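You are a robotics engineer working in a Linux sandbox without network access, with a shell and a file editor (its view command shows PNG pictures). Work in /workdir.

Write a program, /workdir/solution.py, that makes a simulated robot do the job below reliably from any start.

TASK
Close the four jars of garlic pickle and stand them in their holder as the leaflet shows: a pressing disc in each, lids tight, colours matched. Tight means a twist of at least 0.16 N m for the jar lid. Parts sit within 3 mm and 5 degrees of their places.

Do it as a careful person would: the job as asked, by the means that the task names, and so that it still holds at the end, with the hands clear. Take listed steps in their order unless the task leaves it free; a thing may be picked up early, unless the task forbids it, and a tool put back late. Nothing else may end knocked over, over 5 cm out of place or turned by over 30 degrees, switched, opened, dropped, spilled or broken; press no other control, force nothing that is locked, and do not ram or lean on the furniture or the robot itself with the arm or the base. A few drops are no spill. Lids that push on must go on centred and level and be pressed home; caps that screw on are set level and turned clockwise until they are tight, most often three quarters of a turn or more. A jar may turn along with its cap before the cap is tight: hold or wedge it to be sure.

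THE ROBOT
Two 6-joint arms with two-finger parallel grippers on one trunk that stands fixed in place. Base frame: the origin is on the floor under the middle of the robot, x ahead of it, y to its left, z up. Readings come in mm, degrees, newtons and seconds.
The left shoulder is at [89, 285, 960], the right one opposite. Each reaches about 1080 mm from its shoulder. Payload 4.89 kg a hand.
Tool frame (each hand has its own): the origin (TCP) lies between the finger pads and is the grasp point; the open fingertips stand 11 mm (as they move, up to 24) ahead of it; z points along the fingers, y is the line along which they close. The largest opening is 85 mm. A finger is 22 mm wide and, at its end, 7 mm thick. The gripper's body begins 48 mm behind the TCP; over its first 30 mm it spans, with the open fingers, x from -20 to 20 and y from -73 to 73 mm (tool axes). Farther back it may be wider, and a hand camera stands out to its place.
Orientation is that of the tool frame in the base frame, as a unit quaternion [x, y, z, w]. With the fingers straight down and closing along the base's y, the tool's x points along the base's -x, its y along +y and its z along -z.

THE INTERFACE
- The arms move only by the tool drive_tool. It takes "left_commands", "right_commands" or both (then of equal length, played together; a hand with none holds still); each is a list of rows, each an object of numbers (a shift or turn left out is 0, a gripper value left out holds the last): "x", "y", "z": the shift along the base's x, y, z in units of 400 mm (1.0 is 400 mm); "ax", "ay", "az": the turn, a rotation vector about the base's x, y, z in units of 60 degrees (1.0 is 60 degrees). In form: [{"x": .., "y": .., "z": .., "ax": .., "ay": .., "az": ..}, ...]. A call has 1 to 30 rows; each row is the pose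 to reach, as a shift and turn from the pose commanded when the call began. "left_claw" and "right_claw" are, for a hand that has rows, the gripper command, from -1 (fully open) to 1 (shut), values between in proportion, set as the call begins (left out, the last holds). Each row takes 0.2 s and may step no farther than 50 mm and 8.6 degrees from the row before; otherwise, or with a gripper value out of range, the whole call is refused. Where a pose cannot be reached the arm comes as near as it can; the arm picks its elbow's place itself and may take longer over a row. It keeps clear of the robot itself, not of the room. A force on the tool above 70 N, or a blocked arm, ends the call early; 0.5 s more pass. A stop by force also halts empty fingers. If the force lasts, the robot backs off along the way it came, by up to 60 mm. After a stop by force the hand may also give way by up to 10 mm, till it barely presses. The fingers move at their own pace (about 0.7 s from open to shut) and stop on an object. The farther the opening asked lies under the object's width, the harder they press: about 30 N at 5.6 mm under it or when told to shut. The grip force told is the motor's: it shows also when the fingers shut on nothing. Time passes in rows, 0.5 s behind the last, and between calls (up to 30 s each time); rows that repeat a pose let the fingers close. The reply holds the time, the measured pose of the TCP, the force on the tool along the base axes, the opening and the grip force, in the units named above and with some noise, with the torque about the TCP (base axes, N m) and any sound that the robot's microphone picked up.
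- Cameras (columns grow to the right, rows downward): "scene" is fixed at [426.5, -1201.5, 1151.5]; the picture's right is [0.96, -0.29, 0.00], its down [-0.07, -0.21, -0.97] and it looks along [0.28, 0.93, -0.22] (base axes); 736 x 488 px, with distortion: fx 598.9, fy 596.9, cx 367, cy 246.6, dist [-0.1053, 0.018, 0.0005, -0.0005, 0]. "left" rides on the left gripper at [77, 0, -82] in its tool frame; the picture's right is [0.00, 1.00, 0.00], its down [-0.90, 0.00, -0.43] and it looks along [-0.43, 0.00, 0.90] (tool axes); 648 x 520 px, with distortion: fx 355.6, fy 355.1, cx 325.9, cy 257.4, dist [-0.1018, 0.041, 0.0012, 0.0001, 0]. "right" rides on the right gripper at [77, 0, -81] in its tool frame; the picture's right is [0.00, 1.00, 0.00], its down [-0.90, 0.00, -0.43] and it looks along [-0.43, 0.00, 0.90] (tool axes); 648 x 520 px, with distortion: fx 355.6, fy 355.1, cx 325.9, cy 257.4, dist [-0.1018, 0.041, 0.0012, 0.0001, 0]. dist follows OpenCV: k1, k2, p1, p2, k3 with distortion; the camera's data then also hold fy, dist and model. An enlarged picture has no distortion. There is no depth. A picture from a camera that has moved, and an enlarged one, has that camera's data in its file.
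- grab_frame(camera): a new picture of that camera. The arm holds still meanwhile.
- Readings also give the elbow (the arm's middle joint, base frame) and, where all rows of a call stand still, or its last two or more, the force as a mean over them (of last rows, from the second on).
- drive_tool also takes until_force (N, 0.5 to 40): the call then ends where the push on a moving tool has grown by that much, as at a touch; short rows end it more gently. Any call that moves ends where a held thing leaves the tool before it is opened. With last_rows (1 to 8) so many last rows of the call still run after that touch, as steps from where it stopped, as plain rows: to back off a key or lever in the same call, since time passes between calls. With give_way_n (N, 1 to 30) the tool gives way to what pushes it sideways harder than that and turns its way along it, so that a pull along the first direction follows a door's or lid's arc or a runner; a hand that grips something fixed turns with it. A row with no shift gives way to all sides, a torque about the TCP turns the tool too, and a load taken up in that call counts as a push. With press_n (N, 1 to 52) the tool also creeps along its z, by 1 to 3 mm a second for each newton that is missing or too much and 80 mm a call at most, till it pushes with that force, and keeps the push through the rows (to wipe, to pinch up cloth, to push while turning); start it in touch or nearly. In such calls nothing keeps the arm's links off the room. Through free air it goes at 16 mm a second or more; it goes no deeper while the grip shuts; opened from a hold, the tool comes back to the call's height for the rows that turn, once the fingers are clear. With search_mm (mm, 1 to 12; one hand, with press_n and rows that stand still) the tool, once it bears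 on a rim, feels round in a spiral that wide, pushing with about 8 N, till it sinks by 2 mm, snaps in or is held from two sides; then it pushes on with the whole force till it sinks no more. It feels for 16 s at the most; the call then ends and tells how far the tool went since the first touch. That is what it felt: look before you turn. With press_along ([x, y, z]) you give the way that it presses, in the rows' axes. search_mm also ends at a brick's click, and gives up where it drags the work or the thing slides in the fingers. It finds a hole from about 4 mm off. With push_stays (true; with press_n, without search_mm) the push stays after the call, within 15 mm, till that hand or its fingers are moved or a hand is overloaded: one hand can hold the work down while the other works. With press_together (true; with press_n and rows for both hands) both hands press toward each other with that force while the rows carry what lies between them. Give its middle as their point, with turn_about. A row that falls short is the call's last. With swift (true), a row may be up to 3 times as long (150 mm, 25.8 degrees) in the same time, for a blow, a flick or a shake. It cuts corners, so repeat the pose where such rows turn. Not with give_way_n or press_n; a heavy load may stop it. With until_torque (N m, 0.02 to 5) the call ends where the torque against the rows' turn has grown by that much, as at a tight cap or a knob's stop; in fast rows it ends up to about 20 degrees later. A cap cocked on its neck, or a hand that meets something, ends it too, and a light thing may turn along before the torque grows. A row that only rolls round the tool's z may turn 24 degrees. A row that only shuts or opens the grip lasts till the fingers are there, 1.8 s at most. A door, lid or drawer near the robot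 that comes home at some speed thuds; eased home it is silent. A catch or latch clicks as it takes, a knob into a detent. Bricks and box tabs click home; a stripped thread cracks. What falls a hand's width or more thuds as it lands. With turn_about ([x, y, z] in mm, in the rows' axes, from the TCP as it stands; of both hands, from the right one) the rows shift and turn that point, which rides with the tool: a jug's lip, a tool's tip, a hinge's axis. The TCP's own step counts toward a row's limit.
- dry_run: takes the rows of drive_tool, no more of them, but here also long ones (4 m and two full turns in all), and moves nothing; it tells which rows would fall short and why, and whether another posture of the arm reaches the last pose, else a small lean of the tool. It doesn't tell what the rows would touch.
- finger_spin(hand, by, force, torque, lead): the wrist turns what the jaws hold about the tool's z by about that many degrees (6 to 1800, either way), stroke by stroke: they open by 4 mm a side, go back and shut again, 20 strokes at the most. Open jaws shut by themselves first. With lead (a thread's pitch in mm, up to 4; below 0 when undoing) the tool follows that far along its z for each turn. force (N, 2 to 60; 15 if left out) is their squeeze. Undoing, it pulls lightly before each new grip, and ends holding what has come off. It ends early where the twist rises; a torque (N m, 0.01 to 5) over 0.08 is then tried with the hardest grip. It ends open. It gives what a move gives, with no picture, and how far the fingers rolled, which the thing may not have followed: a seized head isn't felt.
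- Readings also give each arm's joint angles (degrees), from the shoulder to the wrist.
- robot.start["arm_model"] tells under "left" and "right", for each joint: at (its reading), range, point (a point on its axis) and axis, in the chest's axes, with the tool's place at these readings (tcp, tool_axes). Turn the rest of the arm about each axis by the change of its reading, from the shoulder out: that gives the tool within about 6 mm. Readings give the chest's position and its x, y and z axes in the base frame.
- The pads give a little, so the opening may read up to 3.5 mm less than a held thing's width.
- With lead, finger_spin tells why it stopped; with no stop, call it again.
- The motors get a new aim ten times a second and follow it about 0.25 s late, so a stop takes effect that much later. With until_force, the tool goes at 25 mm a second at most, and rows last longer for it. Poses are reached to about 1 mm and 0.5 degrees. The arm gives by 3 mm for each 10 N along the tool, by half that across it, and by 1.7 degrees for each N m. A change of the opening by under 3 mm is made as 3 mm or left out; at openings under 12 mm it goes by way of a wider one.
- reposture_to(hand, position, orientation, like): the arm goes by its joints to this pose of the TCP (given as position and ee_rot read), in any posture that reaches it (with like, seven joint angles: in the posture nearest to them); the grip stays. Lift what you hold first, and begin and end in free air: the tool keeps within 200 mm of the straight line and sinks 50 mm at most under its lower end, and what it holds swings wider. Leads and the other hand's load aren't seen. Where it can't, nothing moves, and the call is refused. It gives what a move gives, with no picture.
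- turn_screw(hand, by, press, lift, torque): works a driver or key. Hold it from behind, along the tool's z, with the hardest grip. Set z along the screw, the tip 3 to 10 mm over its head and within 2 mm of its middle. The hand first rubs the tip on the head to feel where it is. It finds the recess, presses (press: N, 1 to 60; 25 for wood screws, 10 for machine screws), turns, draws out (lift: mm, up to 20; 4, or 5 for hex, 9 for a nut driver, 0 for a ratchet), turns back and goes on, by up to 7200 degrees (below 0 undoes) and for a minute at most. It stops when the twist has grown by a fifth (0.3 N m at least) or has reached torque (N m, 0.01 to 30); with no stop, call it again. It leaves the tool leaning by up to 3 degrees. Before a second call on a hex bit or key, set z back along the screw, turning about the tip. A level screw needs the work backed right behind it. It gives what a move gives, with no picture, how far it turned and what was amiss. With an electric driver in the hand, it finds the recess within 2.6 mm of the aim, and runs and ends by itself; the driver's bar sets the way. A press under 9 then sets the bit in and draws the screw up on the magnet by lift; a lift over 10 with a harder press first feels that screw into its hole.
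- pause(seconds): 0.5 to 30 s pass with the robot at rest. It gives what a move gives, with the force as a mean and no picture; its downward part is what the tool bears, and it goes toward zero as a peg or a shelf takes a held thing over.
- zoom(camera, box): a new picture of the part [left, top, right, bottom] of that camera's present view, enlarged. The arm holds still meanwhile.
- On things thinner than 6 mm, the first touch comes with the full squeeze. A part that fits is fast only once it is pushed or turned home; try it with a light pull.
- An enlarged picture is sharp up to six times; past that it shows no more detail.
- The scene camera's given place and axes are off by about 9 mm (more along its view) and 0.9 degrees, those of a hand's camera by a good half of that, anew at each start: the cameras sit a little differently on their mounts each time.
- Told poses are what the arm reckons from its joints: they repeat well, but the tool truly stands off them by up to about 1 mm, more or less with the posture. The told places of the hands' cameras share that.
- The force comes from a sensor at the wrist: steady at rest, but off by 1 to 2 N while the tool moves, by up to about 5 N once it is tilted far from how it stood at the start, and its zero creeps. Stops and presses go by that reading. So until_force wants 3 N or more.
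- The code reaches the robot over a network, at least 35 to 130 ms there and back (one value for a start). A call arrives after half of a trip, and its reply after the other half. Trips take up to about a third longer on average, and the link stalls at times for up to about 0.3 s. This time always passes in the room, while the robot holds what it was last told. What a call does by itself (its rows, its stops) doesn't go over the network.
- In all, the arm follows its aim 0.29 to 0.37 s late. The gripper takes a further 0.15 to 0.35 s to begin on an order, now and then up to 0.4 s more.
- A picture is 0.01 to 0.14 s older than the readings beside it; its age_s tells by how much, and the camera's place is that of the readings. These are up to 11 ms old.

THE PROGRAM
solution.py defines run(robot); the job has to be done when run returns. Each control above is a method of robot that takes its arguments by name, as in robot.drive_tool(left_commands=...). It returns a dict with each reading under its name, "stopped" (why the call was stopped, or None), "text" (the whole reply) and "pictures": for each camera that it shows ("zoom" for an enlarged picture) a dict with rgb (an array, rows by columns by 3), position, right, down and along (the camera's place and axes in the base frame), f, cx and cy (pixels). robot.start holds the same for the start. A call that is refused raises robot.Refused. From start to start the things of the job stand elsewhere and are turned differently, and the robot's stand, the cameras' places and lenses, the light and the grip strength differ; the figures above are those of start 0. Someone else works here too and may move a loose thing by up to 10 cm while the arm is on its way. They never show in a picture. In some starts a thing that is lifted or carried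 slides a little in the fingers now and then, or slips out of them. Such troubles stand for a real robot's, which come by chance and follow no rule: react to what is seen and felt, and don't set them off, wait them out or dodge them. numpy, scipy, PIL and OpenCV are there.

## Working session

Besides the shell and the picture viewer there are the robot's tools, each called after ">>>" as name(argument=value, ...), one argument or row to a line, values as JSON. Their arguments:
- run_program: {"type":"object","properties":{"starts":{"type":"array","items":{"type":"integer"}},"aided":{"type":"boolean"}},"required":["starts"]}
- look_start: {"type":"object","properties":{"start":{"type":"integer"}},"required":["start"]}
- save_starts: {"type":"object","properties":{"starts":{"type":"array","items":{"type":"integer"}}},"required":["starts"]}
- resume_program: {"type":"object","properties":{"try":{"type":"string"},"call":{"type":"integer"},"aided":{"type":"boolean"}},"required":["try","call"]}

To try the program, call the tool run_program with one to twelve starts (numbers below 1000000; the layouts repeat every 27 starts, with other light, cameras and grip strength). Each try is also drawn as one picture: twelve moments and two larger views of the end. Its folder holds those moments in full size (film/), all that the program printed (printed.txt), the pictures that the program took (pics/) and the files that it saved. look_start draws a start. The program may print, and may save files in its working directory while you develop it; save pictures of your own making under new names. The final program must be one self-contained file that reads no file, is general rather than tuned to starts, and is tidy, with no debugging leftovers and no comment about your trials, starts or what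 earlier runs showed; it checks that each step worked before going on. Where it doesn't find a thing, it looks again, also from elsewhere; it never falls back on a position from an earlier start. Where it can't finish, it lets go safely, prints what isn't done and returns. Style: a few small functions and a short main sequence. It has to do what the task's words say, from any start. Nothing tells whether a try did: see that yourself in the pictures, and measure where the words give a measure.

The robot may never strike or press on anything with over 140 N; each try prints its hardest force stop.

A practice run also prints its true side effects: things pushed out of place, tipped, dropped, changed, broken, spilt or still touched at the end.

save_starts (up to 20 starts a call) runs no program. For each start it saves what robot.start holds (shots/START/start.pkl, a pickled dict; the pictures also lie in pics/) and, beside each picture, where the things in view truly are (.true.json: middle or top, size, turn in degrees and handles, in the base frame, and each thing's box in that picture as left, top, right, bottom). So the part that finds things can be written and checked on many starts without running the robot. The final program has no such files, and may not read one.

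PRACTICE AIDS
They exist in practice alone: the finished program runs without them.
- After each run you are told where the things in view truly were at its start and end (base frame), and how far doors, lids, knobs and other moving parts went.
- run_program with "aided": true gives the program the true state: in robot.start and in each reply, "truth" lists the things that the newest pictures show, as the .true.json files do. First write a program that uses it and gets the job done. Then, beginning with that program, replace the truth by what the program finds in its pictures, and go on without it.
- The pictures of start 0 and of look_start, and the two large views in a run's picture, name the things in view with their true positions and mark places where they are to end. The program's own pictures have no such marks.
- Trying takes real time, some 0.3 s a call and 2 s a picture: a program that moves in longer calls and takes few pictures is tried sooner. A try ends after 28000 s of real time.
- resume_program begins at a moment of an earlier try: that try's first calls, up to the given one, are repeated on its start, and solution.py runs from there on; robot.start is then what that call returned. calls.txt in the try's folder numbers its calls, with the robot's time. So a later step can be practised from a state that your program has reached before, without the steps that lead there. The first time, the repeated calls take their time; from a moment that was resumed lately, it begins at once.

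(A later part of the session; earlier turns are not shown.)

View /workdir/tmp/m_scene.png

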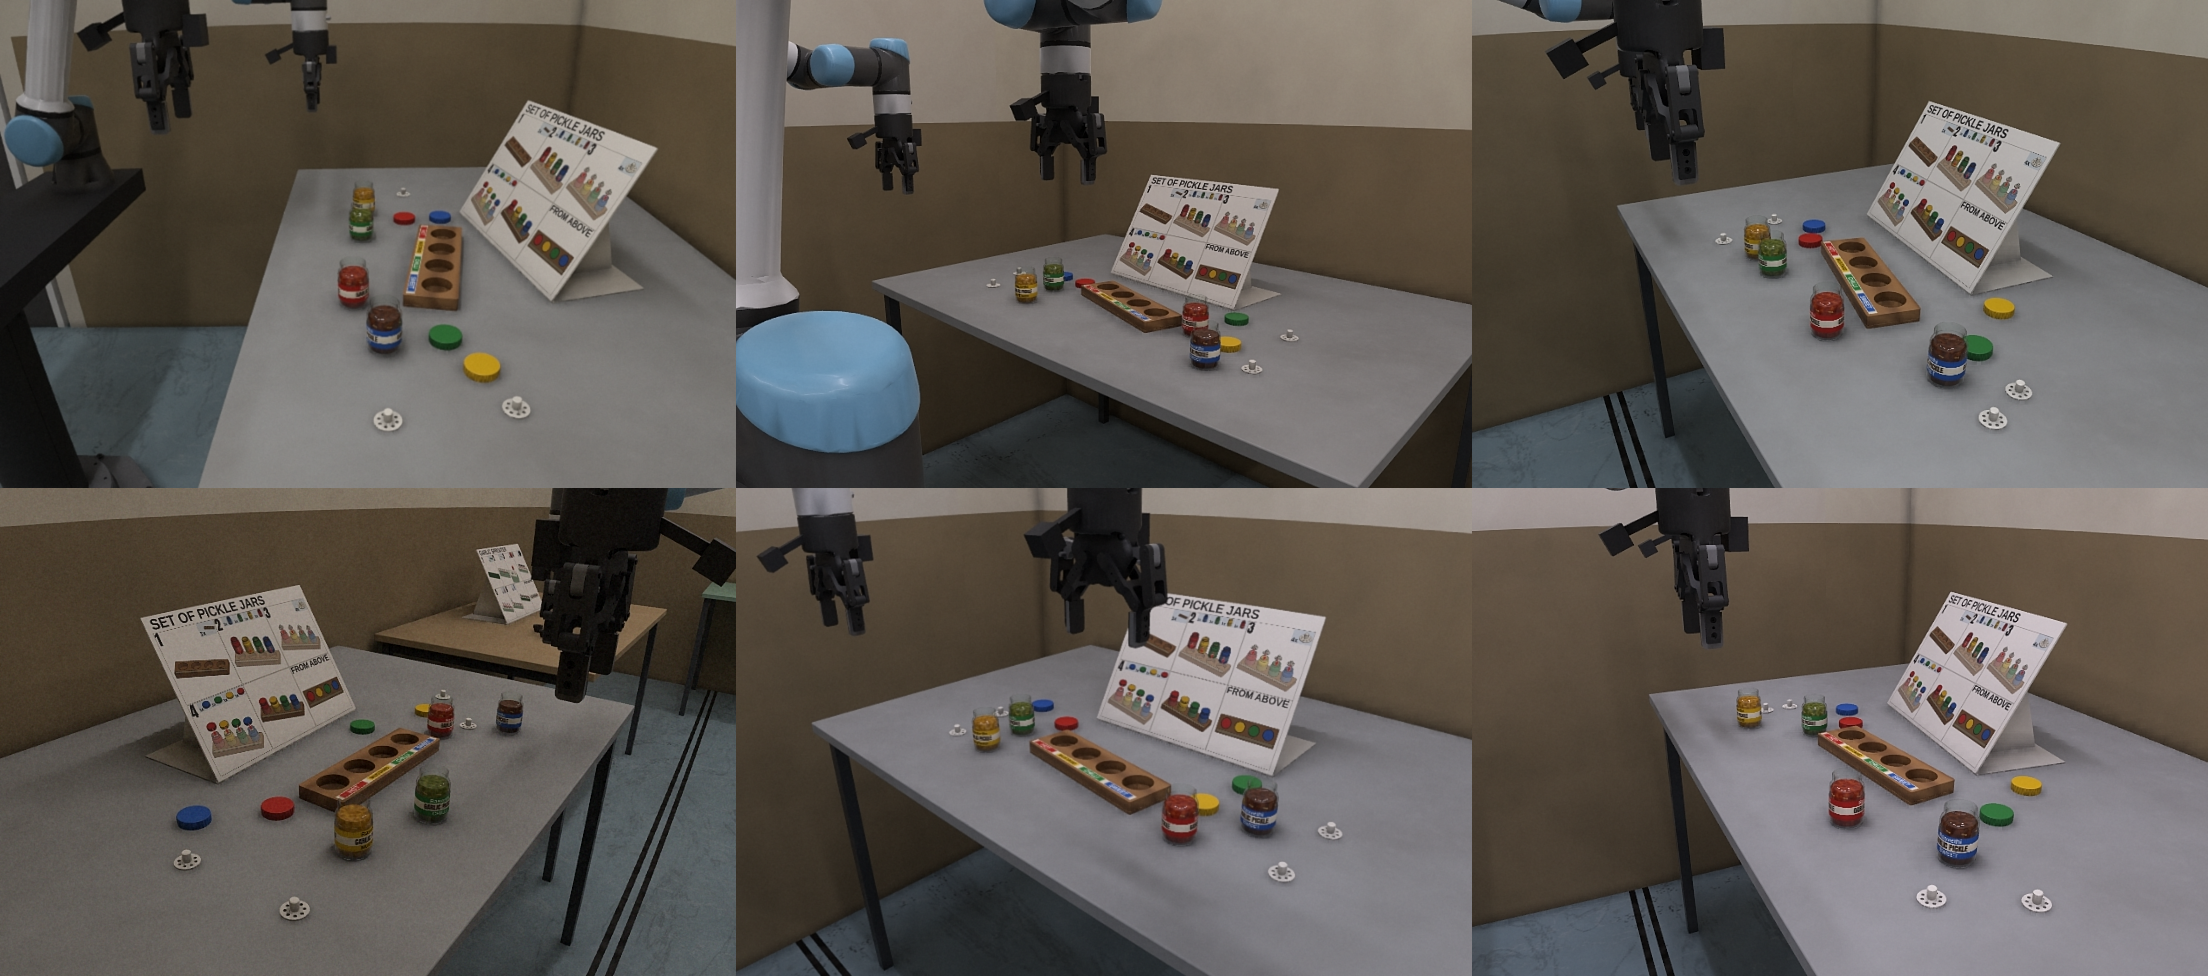

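View /workdir/tmp/m_left.png

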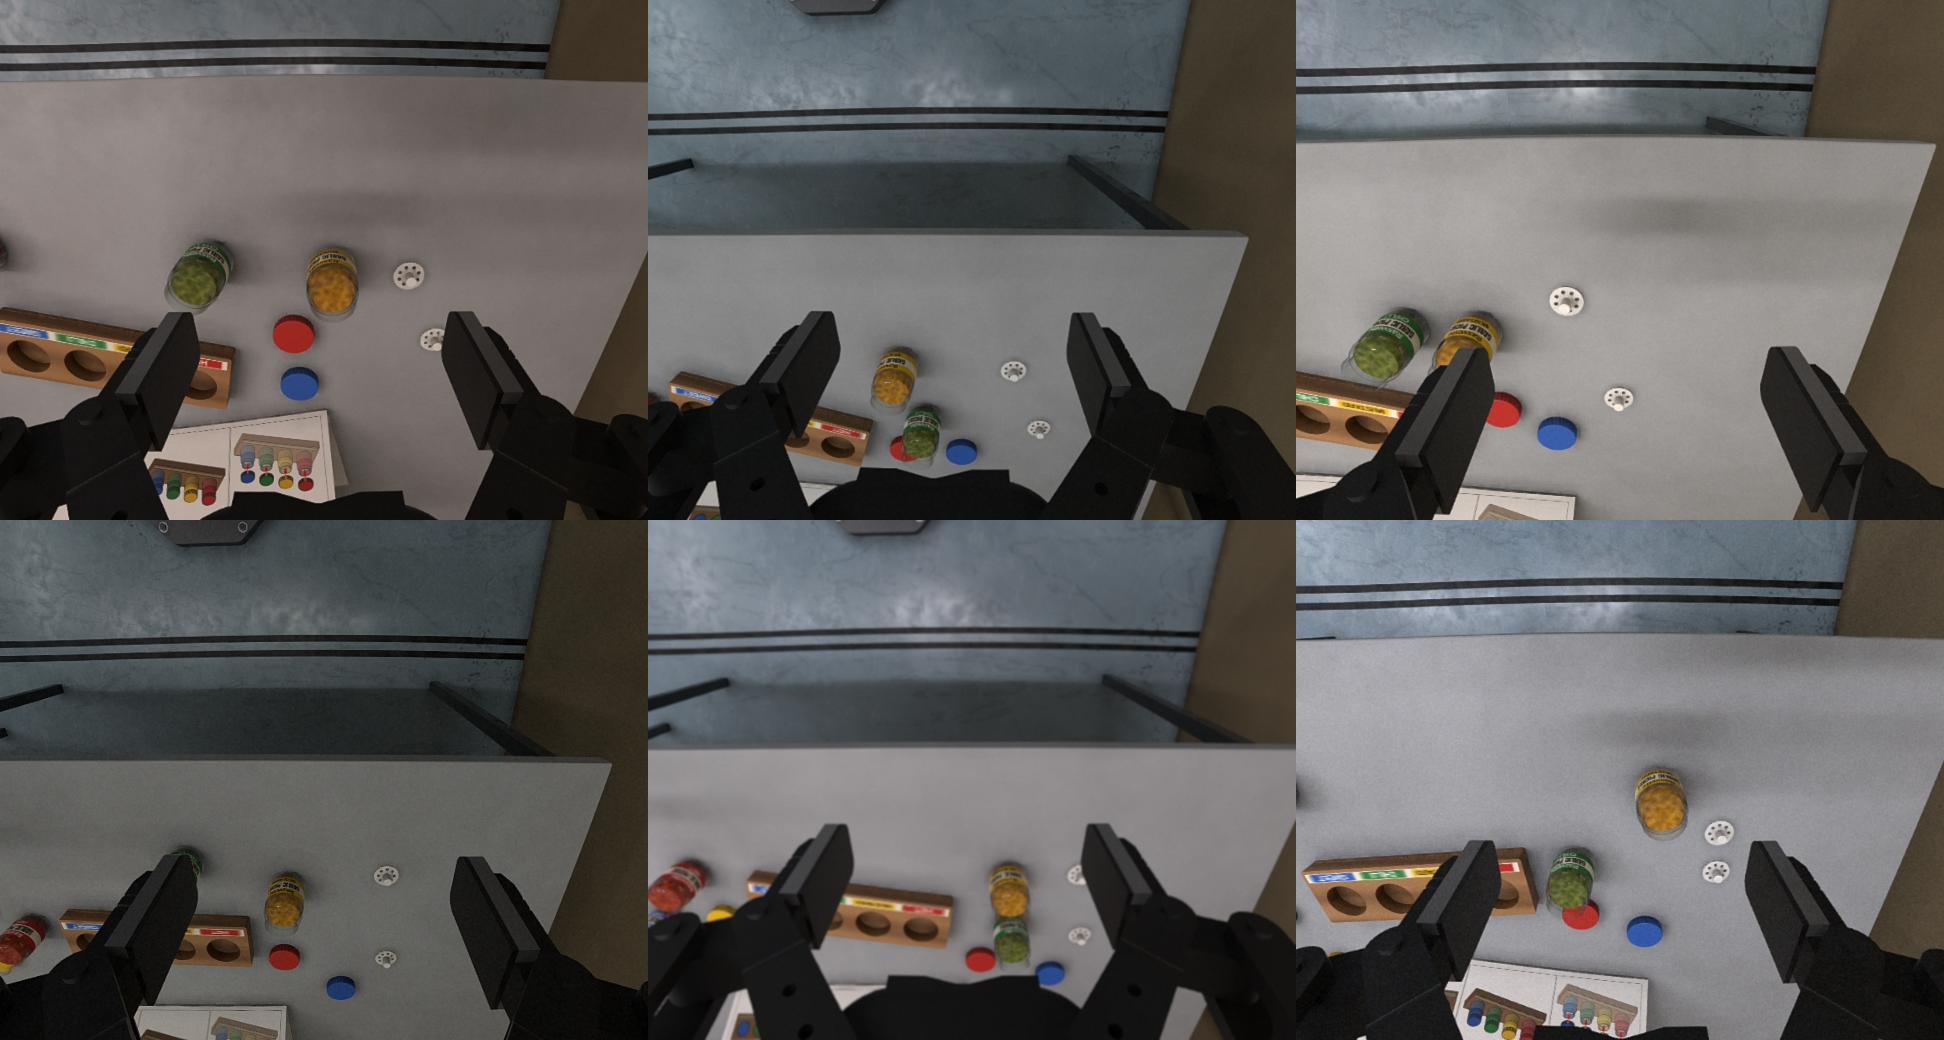

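```bash
cd /workdir; python3 - <<'E'
import json,glob,pickle
import numpy as np
for i in range(40):
    T={}
    for c in ['scene','left','right']:
        for t in json.load(open(f'/workdir/shots/{i}/pics/000_{c}.true.json'))['things']:
            T[(t['name'],tuple(t['centre']))]=t
    s=pickle.load(open(f'shots/{i}/start.pkl','rb'))
    def g(n): return ' '.join(f"({int(k[1][0])},{int(k[1][1])})" for k in sorted(T,key=lambda k:k[1][1]) if k[0]==n)
    h=[t for k,t in T.items() if 'holder' in k[0]][0]
    print(i,'H',h['centre'],h['yaw'],h['size'],'J',g('pickle jar'),'L',g('jar lid'),'D',g('pressing disc'), set(k[0] for k in T)-{'pickle jar','jar lid','pressing disc','wooden jar holder'})
    print('     ',s['left_position'],s['left_ee_rot'],s['right_position'],s['right_ee_rot'],s['chest position'],s['pictures']['scene']['position'],s['pictures']['left']['f'],s['pictures']['left']['rgb'].shape, set(tuple(t['size']) for t in T.values()))
E
cat > solution.py <<'E'
import numpy as np
def run(robot):
    p=robot.start['pictures']['scene']
    print(p['rgb'].shape)
    r=robot.zoom(camera='scene',box=[130,85,370,305])
    print(r['text'])
    print({k:v for k,v in r['pictures']['zoom'].items() if k!='rgb'})
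    r=robot.zoom(camera='scene',box=[140,100,260,210])
    r=robot.zoom(camera='scene',box=[220,90,340,200])
    r=robot.zoom(camera='scene',box=[170,190,290,300])
    r=robot.zoom(camera='scene',box=[250,160,370,270])
    r=robot.zoom(camera='scene',box=[290,230,470,380])
    r=robot.zoom(camera='scene',box=[160,300,330,440])
E
```

```text
0 H [899.0, 45.0, 752.0] -94.0 [300.0, 92.0, 24.0] J (792,-264) (789,-88) (776,137) (739,257) L (996,-278) (888,-181) (870,257) (867,335) D (811,-347) (862,-267) (972,351) (1000,417) set()
      [660.0, 413.1, 1088.1] [0.0, 1.0, 0.0, 0.0] [539.1, -153.6, 1064.0] [0.001, 1.0, 0.001, 0.0] [-0.1, 0.1, 959.8] [  426.5 -1201.5  1151.5] 355.6 (520, 648, 3) {(300.0, 92.0, 24.0), (35.0, 35.0, 18.0), (52.0, 52.0, 79.0), (50.0, 50.0, 14.0)}
1 H [907.0, 49.0, 752.0] -102.0 [300.0, 92.0, 24.0] J (795,-200) (750,-73) (767,191) (775,326) L (928,-262) (889,-188) (867,281) (951,285) D (792,-355) (957,-341) (788,415) (880,457) set()
      [667.9, 316.6, 1008.1] [0.0, 1.0, 0.0, 0.0] [530.0, -183.5, 1084.6] [0.0, 1.0, 0.0, 0.0] [-0.1, 0.1, 960.0] [ 755.5 -824.1 1203.5] 355.6 (520, 648, 3) {(300.0, 92.0, 24.0), (35.0, 35.0, 18.0), (52.0, 52.0, 79.0), (50.0, 50.0, 14.0)}
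2 H [888.0, 54.0, 752.0] -108.0 [300.0, 92.0, 24.0] J (751,-254) (863,-151) (766,264) (875,291) L (848,-238) (985,-172) (950,256) (957,347) D (789,-327) (972,-303) (783,423) (904,469) set()
      [507.8, 360.3, 1026.2] [0.0, 1.0, 0.0, 0.0] [545.3, -127.1, 1079.9] [0.0, 1.0, 0.001, 0.0] [-0.1, 0.0, 960.3] [ -75.5 -814.3 1158.5] 355.6 (520, 648, 3) {(300.0, 92.0, 24.0), (35.0, 35.0, 18.0), (52.0, 52.0, 79.0), (50.0, 50.0, 14.0)}
3 H [909.0, 57.0, 752.0] -104.0 [300.0, 92.0, 24.0] J (856,-236) (769,-56) (778,173) (782,255) L (938,-208) (1052,-139) (902,262) (946,329) D (853,-335) (923,-311) (744,355) (884,409) set()
      [621.9, 413.3, 984.0] [0.0, 1.0, 0.0, 0.0] [531.9, -178.2, 1076.0] [0.0, 1.0, 0.0, 0.0] [-0.1, -0.0, 960.0] [ 416.8 -693.1 1210.9] 355.6 (520, 648, 3) {(300.0, 92.0, 24.0), (35.0, 35.0, 18.0), (52.0, 52.0, 79.0), (50.0, 50.0, 14.0)}
4 H [885.0, 61.0, 752.0] -90.0 [300.0, 92.0, 24.0] J (771,-262) (874,-156) (733,132) (775,275) L (956,-243) (1015,-81) (929,262) (1009,358) D (976,-359) (846,-229) (756,418) (934,431) set()
      [492.9, 332.3, 1063.4] [-0.001, 1.0, 0.0, 0.0] [661.1, -151.4, 985.0] [0.0, 1.0, 0.0, -0.001] [0.0, 0.1, 959.9] [ 387.8  810.4 1204.3] 355.6 (520, 648, 3) {(300.0, 92.0, 24.0), (35.0, 35.0, 18.0), (52.0, 52.0, 79.0), (50.0, 50.0, 14.0)}
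5 H [838.0, 58.0, 752.0] -99.0 [300.0, 92.0, 24.0] J (869,-252) (773,-177) (773,291) (869,299) L (971,-174) (866,-155) (953,255) (992,375) D (931,-342) (791,-335) (774,397) (901,415) set()
      [506.4, 239.9, 1045.6] [0.0, 1.0, 0.0, 0.0] [621.8, -171.7, 1076.8] [0.0, 1.0, 0.0, 0.0] [0.1, 0.1, 960.0] [ 174.2 -597.4 1223.8] 355.6 (520, 648, 3) {(300.0, 92.0, 24.0), (35.0, 35.0, 18.0), (52.0, 52.0, 79.0), (50.0, 50.0, 14.0)}
6 H [890.0, 58.0, 752.0] -85.0 [300.0, 92.0, 24.0] J (834,-249) (746,-97) (852,264) (744,365) L (955,-187) (1067,-130) (938,268) (973,356) D (861,-374) (753,-311) (807,443) (867,446) set()
      [639.2, 326.1, 1017.7] [0.0, 1.0, 0.0, 0.0] [542.8, -139.0, 1049.9] [0.0, 1.0, 0.0, 0.0] [0.0, 0.1, 959.9] [ 411.1 -766.8 1160.5] 355.6 (520, 648, 3) {(300.0, 92.0, 24.0), (35.0, 35.0, 18.0), (52.0, 52.0, 79.0), (50.0, 50.0, 14.0)}
7 H [867.0, 46.0, 752.0] -83.0 [300.0, 92.0, 24.0] J (762,-275) (860,-160) (790,265) (729,351) L (859,-261) (951,-205) (982,138) (952,250) D (836,-348) (949,-317) (819,341) (847,469) set()
      [620.2, 402.8, 1018.9] [0.0, 1.0, 0.0, 0.0] [617.6, -259.5, 1050.4] [0.0, 1.0, 0.0, 0.0] [0.1, -0.1, 959.8] [ 969.6 -820.8 1112.2] 355.6 (520, 648, 3) {(300.0, 92.0, 24.0), (35.0, 35.0, 18.0), (52.0, 52.0, 79.0), (50.0, 50.0, 14.0)}
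8 H [850.0, 53.0, 752.0] -107.0 [300.0, 92.0, 24.0] J (847,-182) (763,-165) (861,260) (784,319) L (1054,-213) (972,-172) (952,266) (881,347) D (802,-346) (811,-289) (972,384) (779,408) set()
      [709.0, 380.3, 986.7] [-0.001, 1.0, 0.0, 0.0] [624.9, -151.0, 1054.2] [0.0, 1.0, 0.001, 0.0] [-0.0, 0.2, 959.9] [ 307.   703.8 1212.6] 355.6 (520, 648, 3) {(300.0, 92.0, 24.0), (35.0, 35.0, 18.0), (52.0, 52.0, 79.0), (50.0, 50.0, 14.0)}
9 H [839.0, 51.0, 752.0] -90.0 [300.0, 92.0, 24.0] J (752,-245) (784,-151) (730,235) (861,265) L (927,-256) (902,-171) (1010,179) (875,344) D (854,-374) (843,-265) (760,388) (967,451) set()
      [660.3, 408.1, 1073.8] [0.0, 1.0, 0.0, 0.0] [543.4, -137.4, 1028.1] [0.0, 1.0, 0.0, 0.0] [-0.0, 0.2, 960.0] [ 217.5 -702.2 1061.7] 355.6 (520, 648, 3) {(300.0, 92.0, 24.0), (35.0, 35.0, 18.0), (52.0, 52.0, 79.0), (50.0, 50.0, 14.0)}
10 H [856.0, 60.0, 752.0] -92.0 [300.0, 92.0, 24.0] J (848,-220) (747,-81) (742,263) (775,343) L (937,-227) (959,-41) (964,237) (1027,354) D (798,-338) (961,-298) (927,390) (765,433) set()
      [524.6, 308.7, 999.5] [0.001, 1.0, 0.0, 0.001] [697.2, -201.2, 996.2] [0.0, 1.0, 0.0, 0.0] [0.3, -0.1, 960.0] [ 565.  -757.3 1182.4] 355.6 (520, 648, 3) {(300.0, 92.0, 24.0), (35.0, 35.0, 18.0), (52.0, 52.0, 79.0), (50.0, 50.0, 14.0)}
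11 H [855.0, 57.0, 752.0] -91.0 [300.0, 92.0, 24.0] J (773,-264) (763,-171) (734,163) (739,274) L (884,-245) (992,-111) (959,232) (943,338) D (761,-339) (1017,-231) (819,365) (949,467) set()
      [562.2, 338.0, 1089.0] [0.0, 1.0, 0.0, 0.0] [622.3, -166.2, 1055.7] [0.0, 1.0, 0.0, 0.0] [0.1, -0.0, 960.0] [ 294.5  817.7 1101.6] 355.6 (520, 648, 3) {(300.0, 92.0, 24.0), (35.0, 35.0, 18.0), (52.0, 52.0, 79.0), (50.0, 50.0, 14.0)}
12 H [872.0, 58.0, 752.0] -111.0 [300.0, 92.0, 24.0] J (792,-237) (843,-151) (849,263) (858,359) L (876,-239) (1010,-154) (958,268) (969,359) D (780,-300) (979,-247) (724,349) (852,469) set()
      [614.7, 441.6, 1005.5] [0.0, 1.0, 0.0, 0.0] [422.9, -559.9, 1100.0] [0.001, 1.0, -0.001, 0.0] [0.0, 0.1, 959.9] [ -238.3 -1003.8  1287.6] 355.6 (520, 648, 3) {(300.0, 92.0, 24.0), (35.0, 35.0, 18.0), (52.0, 52.0, 79.0), (50.0, 50.0, 14.0)}
13 H [907.0, 58.0, 752.0] -106.0 [300.0, 92.0, 24.0] J (836,-250) (802,-157) (754,224) (791,349) L (965,-255) (926,-156) (997,267) (852,271) D (857,-339) (743,-233) (962,452) (855,455) set()
      [560.8, 366.7, 1053.4] [0.0, 1.0, 0.0, 0.0] [544.4, -133.6, 1075.6] [0.001, 1.0, 0.001, 0.001] [-0.0, -0.1, 960.1] [ -59.2 -779.7 1175.8] 355.6 (520, 648, 3) {(300.0, 92.0, 24.0), (35.0, 35.0, 18.0), (52.0, 52.0, 79.0), (50.0, 50.0, 14.0)}
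14 H [892.0, 45.0, 752.0] -98.0 [300.0, 92.0, 24.0] J (860,-206) (777,-181) (747,186) (761,283) L (992,-267) (956,-175) (950,256) (871,308) D (877,-319) (761,-300) (790,368) (911,397) set()
      [564.3, 393.7, 1072.8] [0.0, 1.0, 0.0, 0.0] [607.4, -196.7, 992.4] [0.0, 1.0, 0.0, 0.001] [0.1, 0.2, 960.0] [  11.5 -872.7 1199.7] 355.6 (520, 648, 3) {(300.0, 92.0, 24.0), (35.0, 35.0, 18.0), (52.0, 52.0, 79.0), (50.0, 50.0, 14.0)}
15 H [874.0, 60.0, 752.0] -75.0 [300.0, 92.0, 24.0] J (756,-254) (789,-148) (742,133) (837,351) L (893,-228) (901,-144) (1006,275) (906,276) D (858,-368) (965,-329) (915,336) (972,347) set()
      [635.0, 424.2, 988.5] [0.0, 1.0, 0.0, 0.0] [420.6, -569.9, 1101.3] [0.0, 1.0, 0.0, 0.0] [0.0, -0.0, 960.1] [ 200.2 -954.6 1128. ] 355.6 (520, 648, 3) {(300.0, 92.0, 24.0), (35.0, 35.0, 18.0), (52.0, 52.0, 79.0), (50.0, 50.0, 14.0)}
16 H [861.0, 51.0, 752.0] -100.0 [300.0, 92.0, 24.0] J (737,-197) (840,-157) (820,259) (854,352) L (1035,-193) (933,-186) (956,266) (976,349) D (808,-346) (872,-325) (758,403) (824,432) set()
      [613.2, 357.2, 1009.2] [0.0, 1.0, 0.0, 0.0] [641.2, -217.4, 1058.5] [0.0, 1.0, 0.0, 0.0] [0.1, 0.0, 959.9] [ 146.4 -491.8 1117.4] 355.6 (520, 648, 3) {(300.0, 92.0, 24.0), (35.0, 35.0, 18.0), (52.0, 52.0, 79.0), (50.0, 50.0, 14.0)}
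17 H [905.0, 58.0, 752.0] -82.0 [300.0, 92.0, 24.0] J (778,-221) (776,-79) (845,266) (807,355) L (961,-175) (869,-172) (928,254) (947,347) D (919,-370) (879,-250) (721,341) (916,468) set()
      [683.4, 322.0, 1074.3] [0.001, 1.0, -0.001, 0.0] [548.9, -113.7, 1012.9] [0.0, 1.0, 0.0, 0.0] [-0.0, 0.1, 960.1] [ 377.1 -729.3 1244. ] 355.6 (520, 648, 3) {(300.0, 92.0, 24.0), (35.0, 35.0, 18.0), (52.0, 52.0, 79.0), (50.0, 50.0, 14.0)}
18 H [834.0, 58.0, 752.0] -85.0 [300.0, 92.0, 24.0] J (840,-240) (835,-147) (869,262) (768,355) L (914,-262) (941,-179) (943,206) (1056,347) D (917,-364) (842,-345) (964,344) (861,454) set()
      [536.0, 295.3, 1060.8] [0.0, 1.0, 0.0, 0.001] [527.1, -189.8, 1054.9] [0.001, 1.0, 0.001, 0.0] [-0.0, -0.2, 960.0] [  664.  -1219.4  1262.5] 355.6 (520, 648, 3) {(300.0, 92.0, 24.0), (35.0, 35.0, 18.0), (52.0, 52.0, 79.0), (50.0, 50.0, 14.0)}
19 H [896.0, 49.0, 752.0] -112.0 [300.0, 92.0, 24.0] J (780,-270) (772,-184) (746,188) (771,367) L (869,-227) (947,-165) (874,251) (1030,252) D (890,-343) (964,-258) (944,366) (839,411) set()
      [665.1, 453.5, 1061.9] [0.0, 1.0, 0.0, 0.0] [664.9, -258.9, 989.8] [0.0, 1.0, 0.0, 0.001] [0.1, 0.0, 960.1] [ 438.2 -740.6 1130.6] 355.6 (520, 648, 3) {(300.0, 92.0, 24.0), (35.0, 35.0, 18.0), (52.0, 52.0, 79.0), (50.0, 50.0, 14.0)}
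20 H [869.0, 53.0, 752.0] -86.0 [300.0, 92.0, 24.0] J (830,-255) (828,-164) (779,265) (863,349) L (929,-239) (978,-81) (954,260) (859,269) D (989,-349) (739,-310) (937,390) (793,450) set()
      [667.7, 348.9, 1057.9] [0.0, 1.0, 0.0, 0.0] [636.2, -192.3, 1027.6] [0.0, 1.0, 0.0, 0.0] [-0.1, 0.0, 959.9] [ -58.8 -736.1 1182.5] 355.6 (520, 648, 3) {(300.0, 92.0, 24.0), (35.0, 35.0, 18.0), (52.0, 52.0, 79.0), (50.0, 50.0, 14.0)}
21 H [840.0, 58.0, 752.0] -88.0 [300.0, 92.0, 24.0] J (861,-243) (805,-156) (851,282) (751,369) L (972,-249) (939,-160) (970,222) (958,329) D (921,-343) (764,-305) (835,361) (917,429) set()
      [615.5, 314.0, 1068.3] [0.0, 1.0, 0.0, 0.0] [603.5, -169.2, 1029.1] [0.0, 1.0, 0.0, 0.0] [0.2, 0.2, 960.1] [ 823.7 -851.1 1194.6] 355.6 (520, 648, 3) {(300.0, 92.0, 24.0), (35.0, 35.0, 18.0), (52.0, 52.0, 79.0), (50.0, 50.0, 14.0)}
22 H [853.0, 63.0, 752.0] -93.0 [300.0, 92.0, 24.0] J (847,-201) (740,-143) (976,190) (833,345) L (925,-244) (951,-159) (964,273) (965,357) D (859,-309) (761,-279) (865,437) (963,452) set()
      [631.2, 365.7, 1064.1] [-0.001, 1.0, 0.0, 0.001] [553.2, -91.0, 1072.9] [0.001, 1.0, 0.0, 0.0] [-0.0, 0.0, 959.9] [ 259.1 -991.  1337.8] 355.6 (520, 648, 3) {(300.0, 92.0, 24.0), (35.0, 35.0, 18.0), (52.0, 52.0, 79.0), (50.0, 50.0, 14.0)}
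23 H [879.0, 45.0, 752.0] -77.0 [300.0, 92.0, 24.0] J (852,-162) (724,-156) (754,242) (797,340) L (949,-180) (1046,-152) (898,269) (987,380) D (905,-292) (965,-269) (897,356) (848,450) set()
      [546.3, 390.4, 991.5] [0.0, 1.0, 0.0, 0.001] [628.3, -206.2, 998.0] [0.0, 1.0, 0.0, 0.0] [0.1, -0.1, 960.0] [  134.4 -1267.9  1518.2] 355.6 (520, 648, 3) {(300.0, 92.0, 24.0), (35.0, 35.0, 18.0), (52.0, 52.0, 79.0), (50.0, 50.0, 14.0)}
24 H [908.0, 55.0, 752.0] -101.0 [300.0, 92.0, 24.0] J (862,-177) (735,-159) (778,165) (759,337) L (922,-262) (963,-169) (971,264) (870,339) D (843,-323) (827,-262) (925,455) (865,458) set()
      [658.3, 465.8, 1061.7] [0.0, 1.0, 0.0, 0.0] [548.5, -114.8, 1090.2] [0.0, 1.0, 0.001, 0.0] [0.0, 0.1, 960.0] [  53.8 -813.4 1390. ] 355.6 (520, 648, 3) {(300.0, 92.0, 24.0), (35.0, 35.0, 18.0), (52.0, 52.0, 79.0), (50.0, 50.0, 14.0)}
25 H [863.0, 54.0, 752.0] -82.0 [300.0, 92.0, 24.0] J (765,-266) (802,-154) (782,252) (863,282) L (1015,-263) (884,-209) (946,250) (975,335) D (768,-338) (880,-296) (836,366) (768,380) set()
      [547.0, 269.4, 1076.0] [-0.001, 1.0, 0.0, -0.001] [655.4, -188.9, 999.6] [0.0, 1.0, 0.0, 0.0] [0.1, -0.1, 960.0] [ 771.8 -799.6 1213.5] 355.6 (520, 648, 3) {(300.0, 92.0, 24.0), (35.0, 35.0, 18.0), (52.0, 52.0, 79.0), (50.0, 50.0, 14.0)}
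26 H [863.0, 51.0, 752.0] -111.0 [300.0, 92.0, 24.0] J (858,-203) (757,-174) (725,273) (851,281) L (1021,-203) (930,-179) (938,265) (931,360) D (828,-312) (908,-274) (831,366) (903,466) set()
      [538.5, 373.6, 1051.2] [0.0, 1.0, 0.0, 0.0] [619.8, -211.0, 1018.2] [0.0, 1.0, 0.0, 0.0] [-0.1, 0.0, 959.8] [ 342.6 -655.5 1182.5] 355.6 (520, 648, 3) {(300.0, 92.0, 24.0), (35.0, 35.0, 18.0), (52.0, 52.0, 79.0), (50.0, 50.0, 14.0)}
27 H [899.0, 45.0, 752.0] -94.0 [300.0, 92.0, 24.0] J (792,-264) (789,-88) (776,137) (739,257) L (996,-278) (888,-181) (870,257) (867,335) D (811,-347) (862,-267) (972,351) (1000,417) set()
      [603.7, 352.0, 981.7] [0.0, 1.0, 0.0, 0.0] [590.6, -180.6, 1051.9] [0.0, 1.0, 0.0, -0.001] [-0.0, 0.0, 960.1] [  407.8 -1145.4  1341.9] 355.6 (520, 648, 3) {(300.0, 92.0, 24.0), (35.0, 35.0, 18.0), (52.0, 52.0, 79.0), (50.0, 50.0, 14.0)}
28 H [907.0, 49.0, 752.0] -102.0 [300.0, 92.0, 24.0] J (795,-200) (750,-73) (767,191) (775,326) L (928,-262) (889,-188) (867,281) (951,285) D (792,-355) (957,-341) (788,415) (880,457) set()
      [565.3, 274.0, 987.8] [0.0, 1.0, -0.001, 0.001] [530.2, -182.0, 1071.4] [0.0, 1.0, 0.0, 0.0] [-0.1, 0.1, 959.9] [ 716.  -828.6 1179.4] 355.6 (520, 648, 3) {(300.0, 92.0, 24.0), (35.0, 35.0, 18.0), (52.0, 52.0, 79.0), (50.0, 50.0, 14.0)}
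29 H [888.0, 54.0, 752.0] -108.0 [300.0, 92.0, 24.0] J (751,-254) (863,-151) (766,264) (875,291) L (848,-238) (985,-172) (950,256) (957,347) D (789,-327) (972,-303) (783,423) (904,469) set()
      [595.4, 419.1, 1052.8] [0.0, 1.0, 0.0, 0.0] [626.9, -198.2, 1019.0] [0.0, 1.0, 0.0, 0.0] [-0.0, -0.0, 960.0] [  234.  -1036.4  1130. ] 355.6 (520, 648, 3) {(300.0, 92.0, 24.0), (35.0, 35.0, 18.0), (52.0, 52.0, 79.0), (50.0, 50.0, 14.0)}
30 H [909.0, 57.0, 752.0] -104.0 [300.0, 92.0, 24.0] J (856,-236) (769,-56) (778,173) (782,255) L (938,-208) (1052,-139) (902,262) (946,329) D (853,-335) (923,-311) (744,355) (884,409) set()
      [726.0, 346.4, 1004.1] [0.0, 1.0, 0.0, 0.001] [526.3, -193.2, 1090.0] [0.0, 1.0, 0.001, 0.001] [-0.1, -0.2, 960.3] [ 486.5 -762.1 1094.7] 355.6 (520, 648, 3) {(300.0, 92.0, 24.0), (35.0, 35.0, 18.0), (52.0, 52.0, 79.0), (50.0, 50.0, 14.0)}
31 H [885.0, 61.0, 752.0] -90.0 [300.0, 92.0, 24.0] J (771,-262) (874,-156) (733,132) (775,275) L (956,-243) (1015,-81) (929,262) (1009,358) D (976,-359) (846,-229) (756,418) (934,431) set()
      [632.0, 418.6, 1003.3] [0.0, 1.0, 0.0, 0.0] [540.1, -149.0, 1082.9] [0.0, 1.0, 0.0, 0.001] [-0.0, 0.0, 959.9] [  478.9 -1073.7  1430.7] 355.6 (520, 648, 3) {(300.0, 92.0, 24.0), (35.0, 35.0, 18.0), (52.0, 52.0, 79.0), (50.0, 50.0, 14.0)}
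32 H [838.0, 58.0, 752.0] -99.0 [300.0, 92.0, 24.0] J (869,-252) (773,-177) (773,291) (869,299) L (971,-174) (866,-155) (953,255) (992,375) D (931,-342) (791,-335) (774,397) (901,415) set()
      [485.8, 347.1, 996.0] [0.0, 1.0, 0.0, 0.0] [414.2, -569.8, 1088.4] [0.001, 1.0, 0.0, 0.0] [0.1, 0.1, 960.0] [ 324.6 -977.4 1262.6] 355.6 (520, 648, 3) {(300.0, 92.0, 24.0), (35.0, 35.0, 18.0), (52.0, 52.0, 79.0), (50.0, 50.0, 14.0)}
33 H [890.0, 58.0, 752.0] -85.0 [300.0, 92.0, 24.0] J (834,-249) (746,-97) (852,264) (744,365) L (955,-187) (1067,-130) (938,268) (973,356) D (861,-374) (753,-311) (807,443) (867,446) set()
      [672.9, 436.3, 1046.2] [-0.001, 1.0, 0.0, 0.0] [539.7, -152.0, 1070.9] [0.001, 1.0, 0.0, 0.0] [-0.1, -0.0, 960.1] [ 286.  -652.7 1259.9] 355.6 (520, 648, 3) {(300.0, 92.0, 24.0), (35.0, 35.0, 18.0), (52.0, 52.0, 79.0), (50.0, 50.0, 14.0)}
34 H [867.0, 46.0, 752.0] -83.0 [300.0, 92.0, 24.0] J (762,-275) (860,-160) (790,265) (729,351) L (859,-261) (951,-205) (982,138) (952,250) D (836,-348) (949,-317) (819,341) (847,469) set()
      [641.3, 272.6, 984.9] [0.0, 1.0, 0.0, 0.0] [547.6, -118.9, 1087.9] [0.001, 1.0, 0.0, 0.0] [-0.1, 0.1, 960.2] [ 631.5 -817.5 1095.5] 355.6 (520, 648, 3) {(300.0, 92.0, 24.0), (35.0, 35.0, 18.0), (52.0, 52.0, 79.0), (50.0, 50.0, 14.0)}
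35 H [850.0, 53.0, 752.0] -107.0 [300.0, 92.0, 24.0] J (847,-182) (763,-165) (861,260) (784,319) L (1054,-213) (972,-172) (952,266) (881,347) D (802,-346) (811,-289) (972,384) (779,408) set()
      [574.4, 415.8, 1033.7] [0.0, 1.0, 0.0, 0.001] [668.6, -171.2, 1001.0] [0.0, 1.0, 0.0, 0.0] [0.2, 0.1, 960.0] [ 527.4 -761.  1241. ] 355.6 (520, 648, 3) {(300.0, 92.0, 24.0), (35.0, 35.0, 18.0), (52.0, 52.0, 79.0), (50.0, 50.0, 14.0)}
36 H [839.0, 51.0, 752.0] -90.0 [300.0, 92.0, 24.0] J (752,-245) (784,-151) (730,235) (861,265) L (927,-256) (902,-171) (1010,179) (875,344) D (854,-374) (843,-265) (760,388) (967,451) set()
      [686.7, 397.7, 1027.0] [0.0, 1.0, 0.0, 0.0] [547.3, -230.8, 1038.0] [0.0, 1.0, 0.0, 0.0] [-0.1, -0.1, 960.2] [ 620.2 -813.  1297.2] 355.6 (520, 648, 3) {(300.0, 92.0, 24.0), (35.0, 35.0, 18.0), (52.0, 52.0, 79.0), (50.0, 50.0, 14.0)}
37 H [856.0, 60.0, 752.0] -92.0 [300.0, 92.0, 24.0] J (848,-220) (747,-81) (742,263) (775,343) L (937,-227) (959,-41) (964,237) (1027,354) D (798,-338) (961,-298) (927,390) (765,433) set()
      [557.6, 310.1, 1047.6] [0.0, 1.0, 0.0, 0.0] [673.9, -210.3, 988.2] [0.0, 1.0, 0.0, 0.0] [0.1, -0.1, 959.9] [-151.2  675.6 1295.6] 355.6 (520, 648, 3) {(300.0, 92.0, 24.0), (35.0, 35.0, 18.0), (52.0, 52.0, 79.0), (50.0, 50.0, 14.0)}
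38 H [855.0, 57.0, 752.0] -91.0 [300.0, 92.0, 24.0] J (773,-264) (763,-171) (734,163) (739,274) L (884,-245) (992,-111) (959,232) (943,338) D (761,-339) (1017,-231) (819,365) (949,467) set()
      [544.0, 301.8, 1026.6] [0.0, 1.0, 0.0, -0.001] [668.4, -183.1, 1029.9] [0.0, 1.0, 0.0, 0.0] [0.1, -0.1, 959.9] [ 452.  -766.  1138.2] 355.6 (520, 648, 3) {(300.0, 92.0, 24.0), (35.0, 35.0, 18.0), (52.0, 52.0, 79.0), (50.0, 50.0, 14.0)}
39 H [872.0, 58.0, 752.0] -111.0 [300.0, 92.0, 24.0] J (792,-237) (843,-151) (849,263) (858,359) L (876,-239) (1010,-154) (958,268) (969,359) D (780,-300) (979,-247) (724,349) (852,469) set()
      [666.8, 400.3, 1035.3] [0.0, 1.0, 0.0, 0.0] [554.0, -87.1, 1070.8] [0.0, 1.0, 0.001, 0.0] [-0.1, -0.0, 959.9] [  99.  -867.4 1232.5] 355.6 (520, 648, 3) {(300.0, 92.0, 24.0), (35.0, 35.0, 18.0), (52.0, 52.0, 79.0), (50.0, 50.0, 14.0)}
```

>>> run_program(
  starts=[4],
  aided=true,
)

```text
start 4: the program ran to its end; ended at 0 s after 7 calls; force stops 0; side effects: none; picture: runs/003_start4/film.png
truly, at the start (base frame, mm): wooden jar holder middle [885.0, 61.0, 752.0], turned -90.0 degrees; pickle jar middle [874.0, -156.0, 779.0], turned -92.0 degrees; pressing disc middle [846.0, -229.0, 749.0], turned -119.0 degrees; pickle jar middle [775.0, 275.0, 779.0], turned -82.0 degrees; pressing disc middle [756.0, 418.0, 749.0], turned -91.0 degrees; pickle jar middle [733.0, 132.0, 779.0], turned -120.0 degrees; pressing disc middle [976.0, -359.0, 749.0], turned -122.0 degrees; pickle jar middle [771.0, -262.0, 779.0], turned -40.0 degrees; pressing disc middle [934.0, 431.0, 749.0], turned -101.0 degrees; jar lid middle [929.0, 262.0, 747.0], turned -120.0 degrees; jar lid middle [956.0, -243.0, 747.0], turned -70.0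 degrees; jar lid middle [1015.0, -81.0, 747.0], turned -112.0 degrees; jar lid middle [1009.0, 358.0, 747.0], turned -66.0 degrees
truly, at the end (base frame, mm): wooden jar holder middle [885.0, 61.0, 752.0], turned -90.0 degrees; pickle jar middle [874.0, -156.0, 779.0], turned -92.0 degrees; pressing disc middle [846.0, -229.0, 749.0], turned -119.0 degrees; pickle jar middle [775.0, 275.0, 779.0], turned -82.0 degrees; pressing disc middle [756.0, 418.0, 749.0], turned -91.0 degrees; pickle jar middle [733.0, 132.0, 779.0], turned -120.0 degrees; pressing disc middle [976.0, -359.0, 749.0], turned -122.0 degrees; pickle jar middle [771.0, -262.0, 779.0], turned -40.0 degrees; pressing disc middle [934.0, 431.0, 749.0], turned -101.0 degrees; jar lid middle [929.0, 262.0, 747.0], turned -120.0 degrees; jar lid middle [956.0, -243.0, 747.0], turned -70.0 degrees; jar lid middle [1015.0, -81.0, 747.0], turned -112.0 degrees; jar lid middle [1009.0, 358.0, 747.0], turned -66.0 degrees
(488, 736, 3)
2.15 times; it has an f, cx and cy of its own
{'position': array([ 387.8,  810.4, 1204.3]), 'right': array([-0.8201, -0.5722,  0.    ]), 'down': array([-0.2314,  0.3317, -0.9146]), 'along': array([ 0.5234, -0.75  , -0.4044]), 'f': 1234.4, 'cx': 626.1, 'cy': 358.0, 'age_s': 0.103}
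```

```bash
cd /workdir; ls -R runs | head -60; cat runs/003_start4/calls.txt; python3 - <<'E'
from PIL import Image
import glob
fs=sorted(glob.glob('runs/003_start4/pics/*zoom*.png'))
print([ (f,Image.open(f).size) for f in fs])
E
```

```text
runs:
003_start4

runs/003_start4:
calls.txt
film
film.png
pics
printed.txt
solution.py

runs/003_start4/film:
00_0s.png
01_0s.png
02_0s.png
03_0s.png
04_0s.png
05_0s.png
06_0s.png
07_0s.png
08_0s.png
09_0s.png
10_0s.png
11_0s.png

runs/003_start4/pics:
000_left.json
000_left.png
000_right.json
000_right.png
000_scene.json
000_scene.png
001_zoom.json
001_zoom.png
002_zoom.json
002_zoom.png
003_zoom.json
003_zoom.png
004_zoom.json
004_zoom.png
005_zoom.json
005_zoom.png
006_zoom.json
006_zoom.png
007_zoom.json
007_zoom.png
1 0.1 s zoom
2 0.1 s zoom
3 0.2 s zoom
4 0.2 s zoom
5 0.3 s zoom
6 0.3 s zoom
7 0.4 s zoom
[('runs/003_start4/pics/001_zoom.png', (736, 486)), ('runs/003_start4/pics/002_zoom.png', (736, 486)), ('runs/003_start4/pics/003_zoom.png', (736, 486)), ('runs/003_start4/pics/004_zoom.png', (736, 486)), ('runs/003_start4/pics/005_zoom.png', (736, 486)), ('runs/003_start4/pics/006_zoom.png', (736, 486)), ('runs/003_start4/pics/007_zoom.png', (736, 486))]
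```

View /workdir/runs/003_start4/film.png

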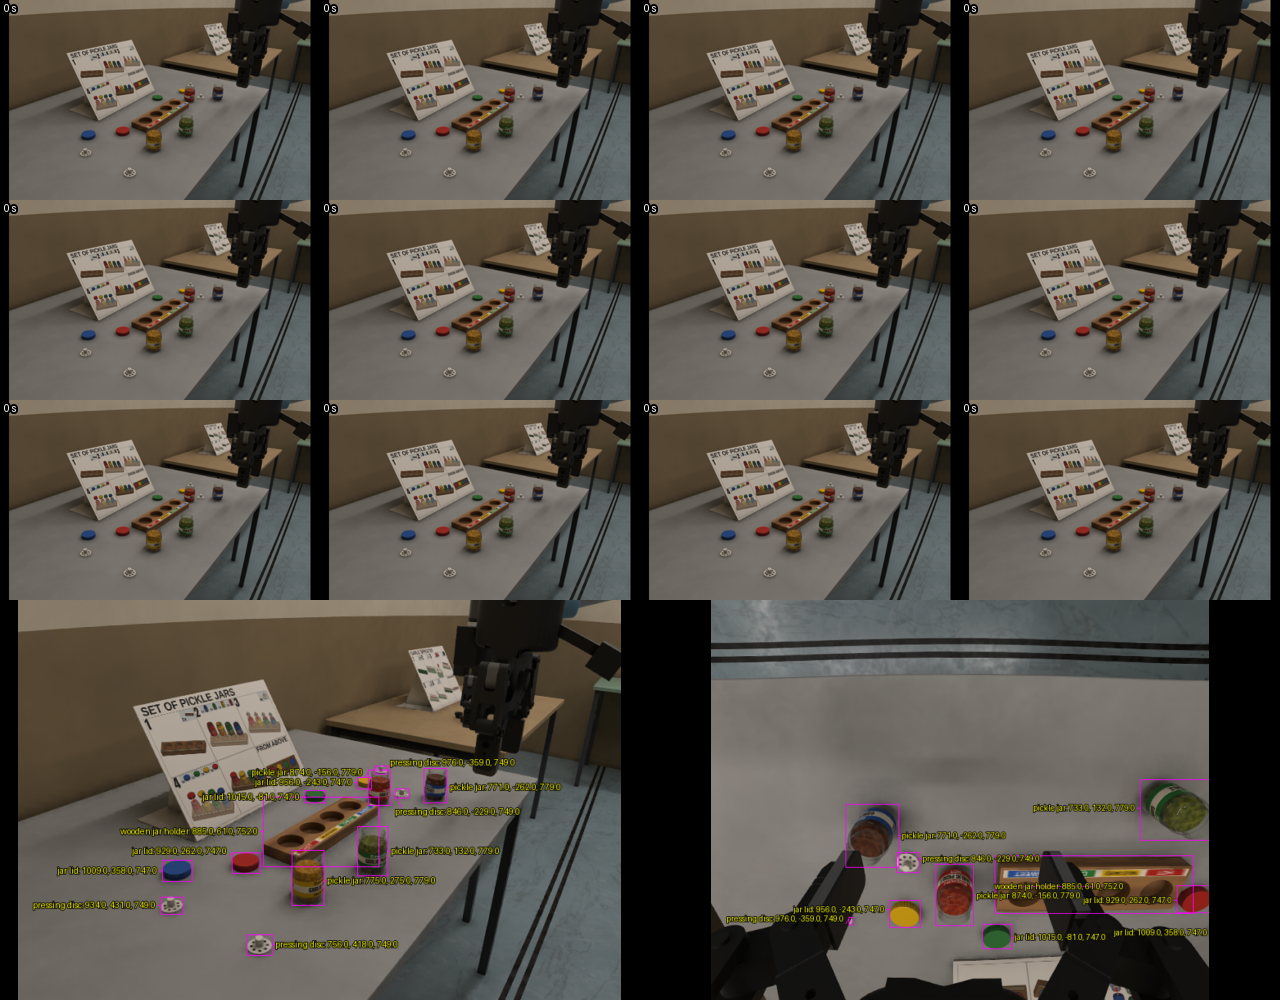

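```bash
cd /workdir; cat > tmp/mont.py <<'E'
import sys
from PIL import Image, ImageDraw
def mont(out, fs, cols=2, scale=1.0, label=True):
    ims=[Image.open(f).convert('RGB') for f in fs]
    if scale!=1: ims=[im.resize((int(im.width*scale),int(im.height*scale)),Image.LANCZOS) for im in ims]
    w=max(i.width for i in ims); h=max(i.height for i in ims)
    rows=(len(ims)+cols-1)//cols
    M=Image.new('RGB',(w*cols,h*rows))
    d=ImageDraw.Draw(M)
    for k,im in enumerate(ims):
        M.paste(im,((k%cols)*w,(k//cols)*h))
        if label: d.text(((k%cols)*w+3,(k//cols)*h+3),fs[k].split('/')[-1],fill=(255,255,0))
    M.save(out)
if __name__=='__main__':
    mont(sys.argv[1],sys.argv[4:],int(sys.argv[2]),float(sys.argv[3]))
E
python3 tmp/mont.py tmp/m.png 2 1 runs/003_start4/pics/00[2-7]_zoom.png
```

```text
(no output)
```

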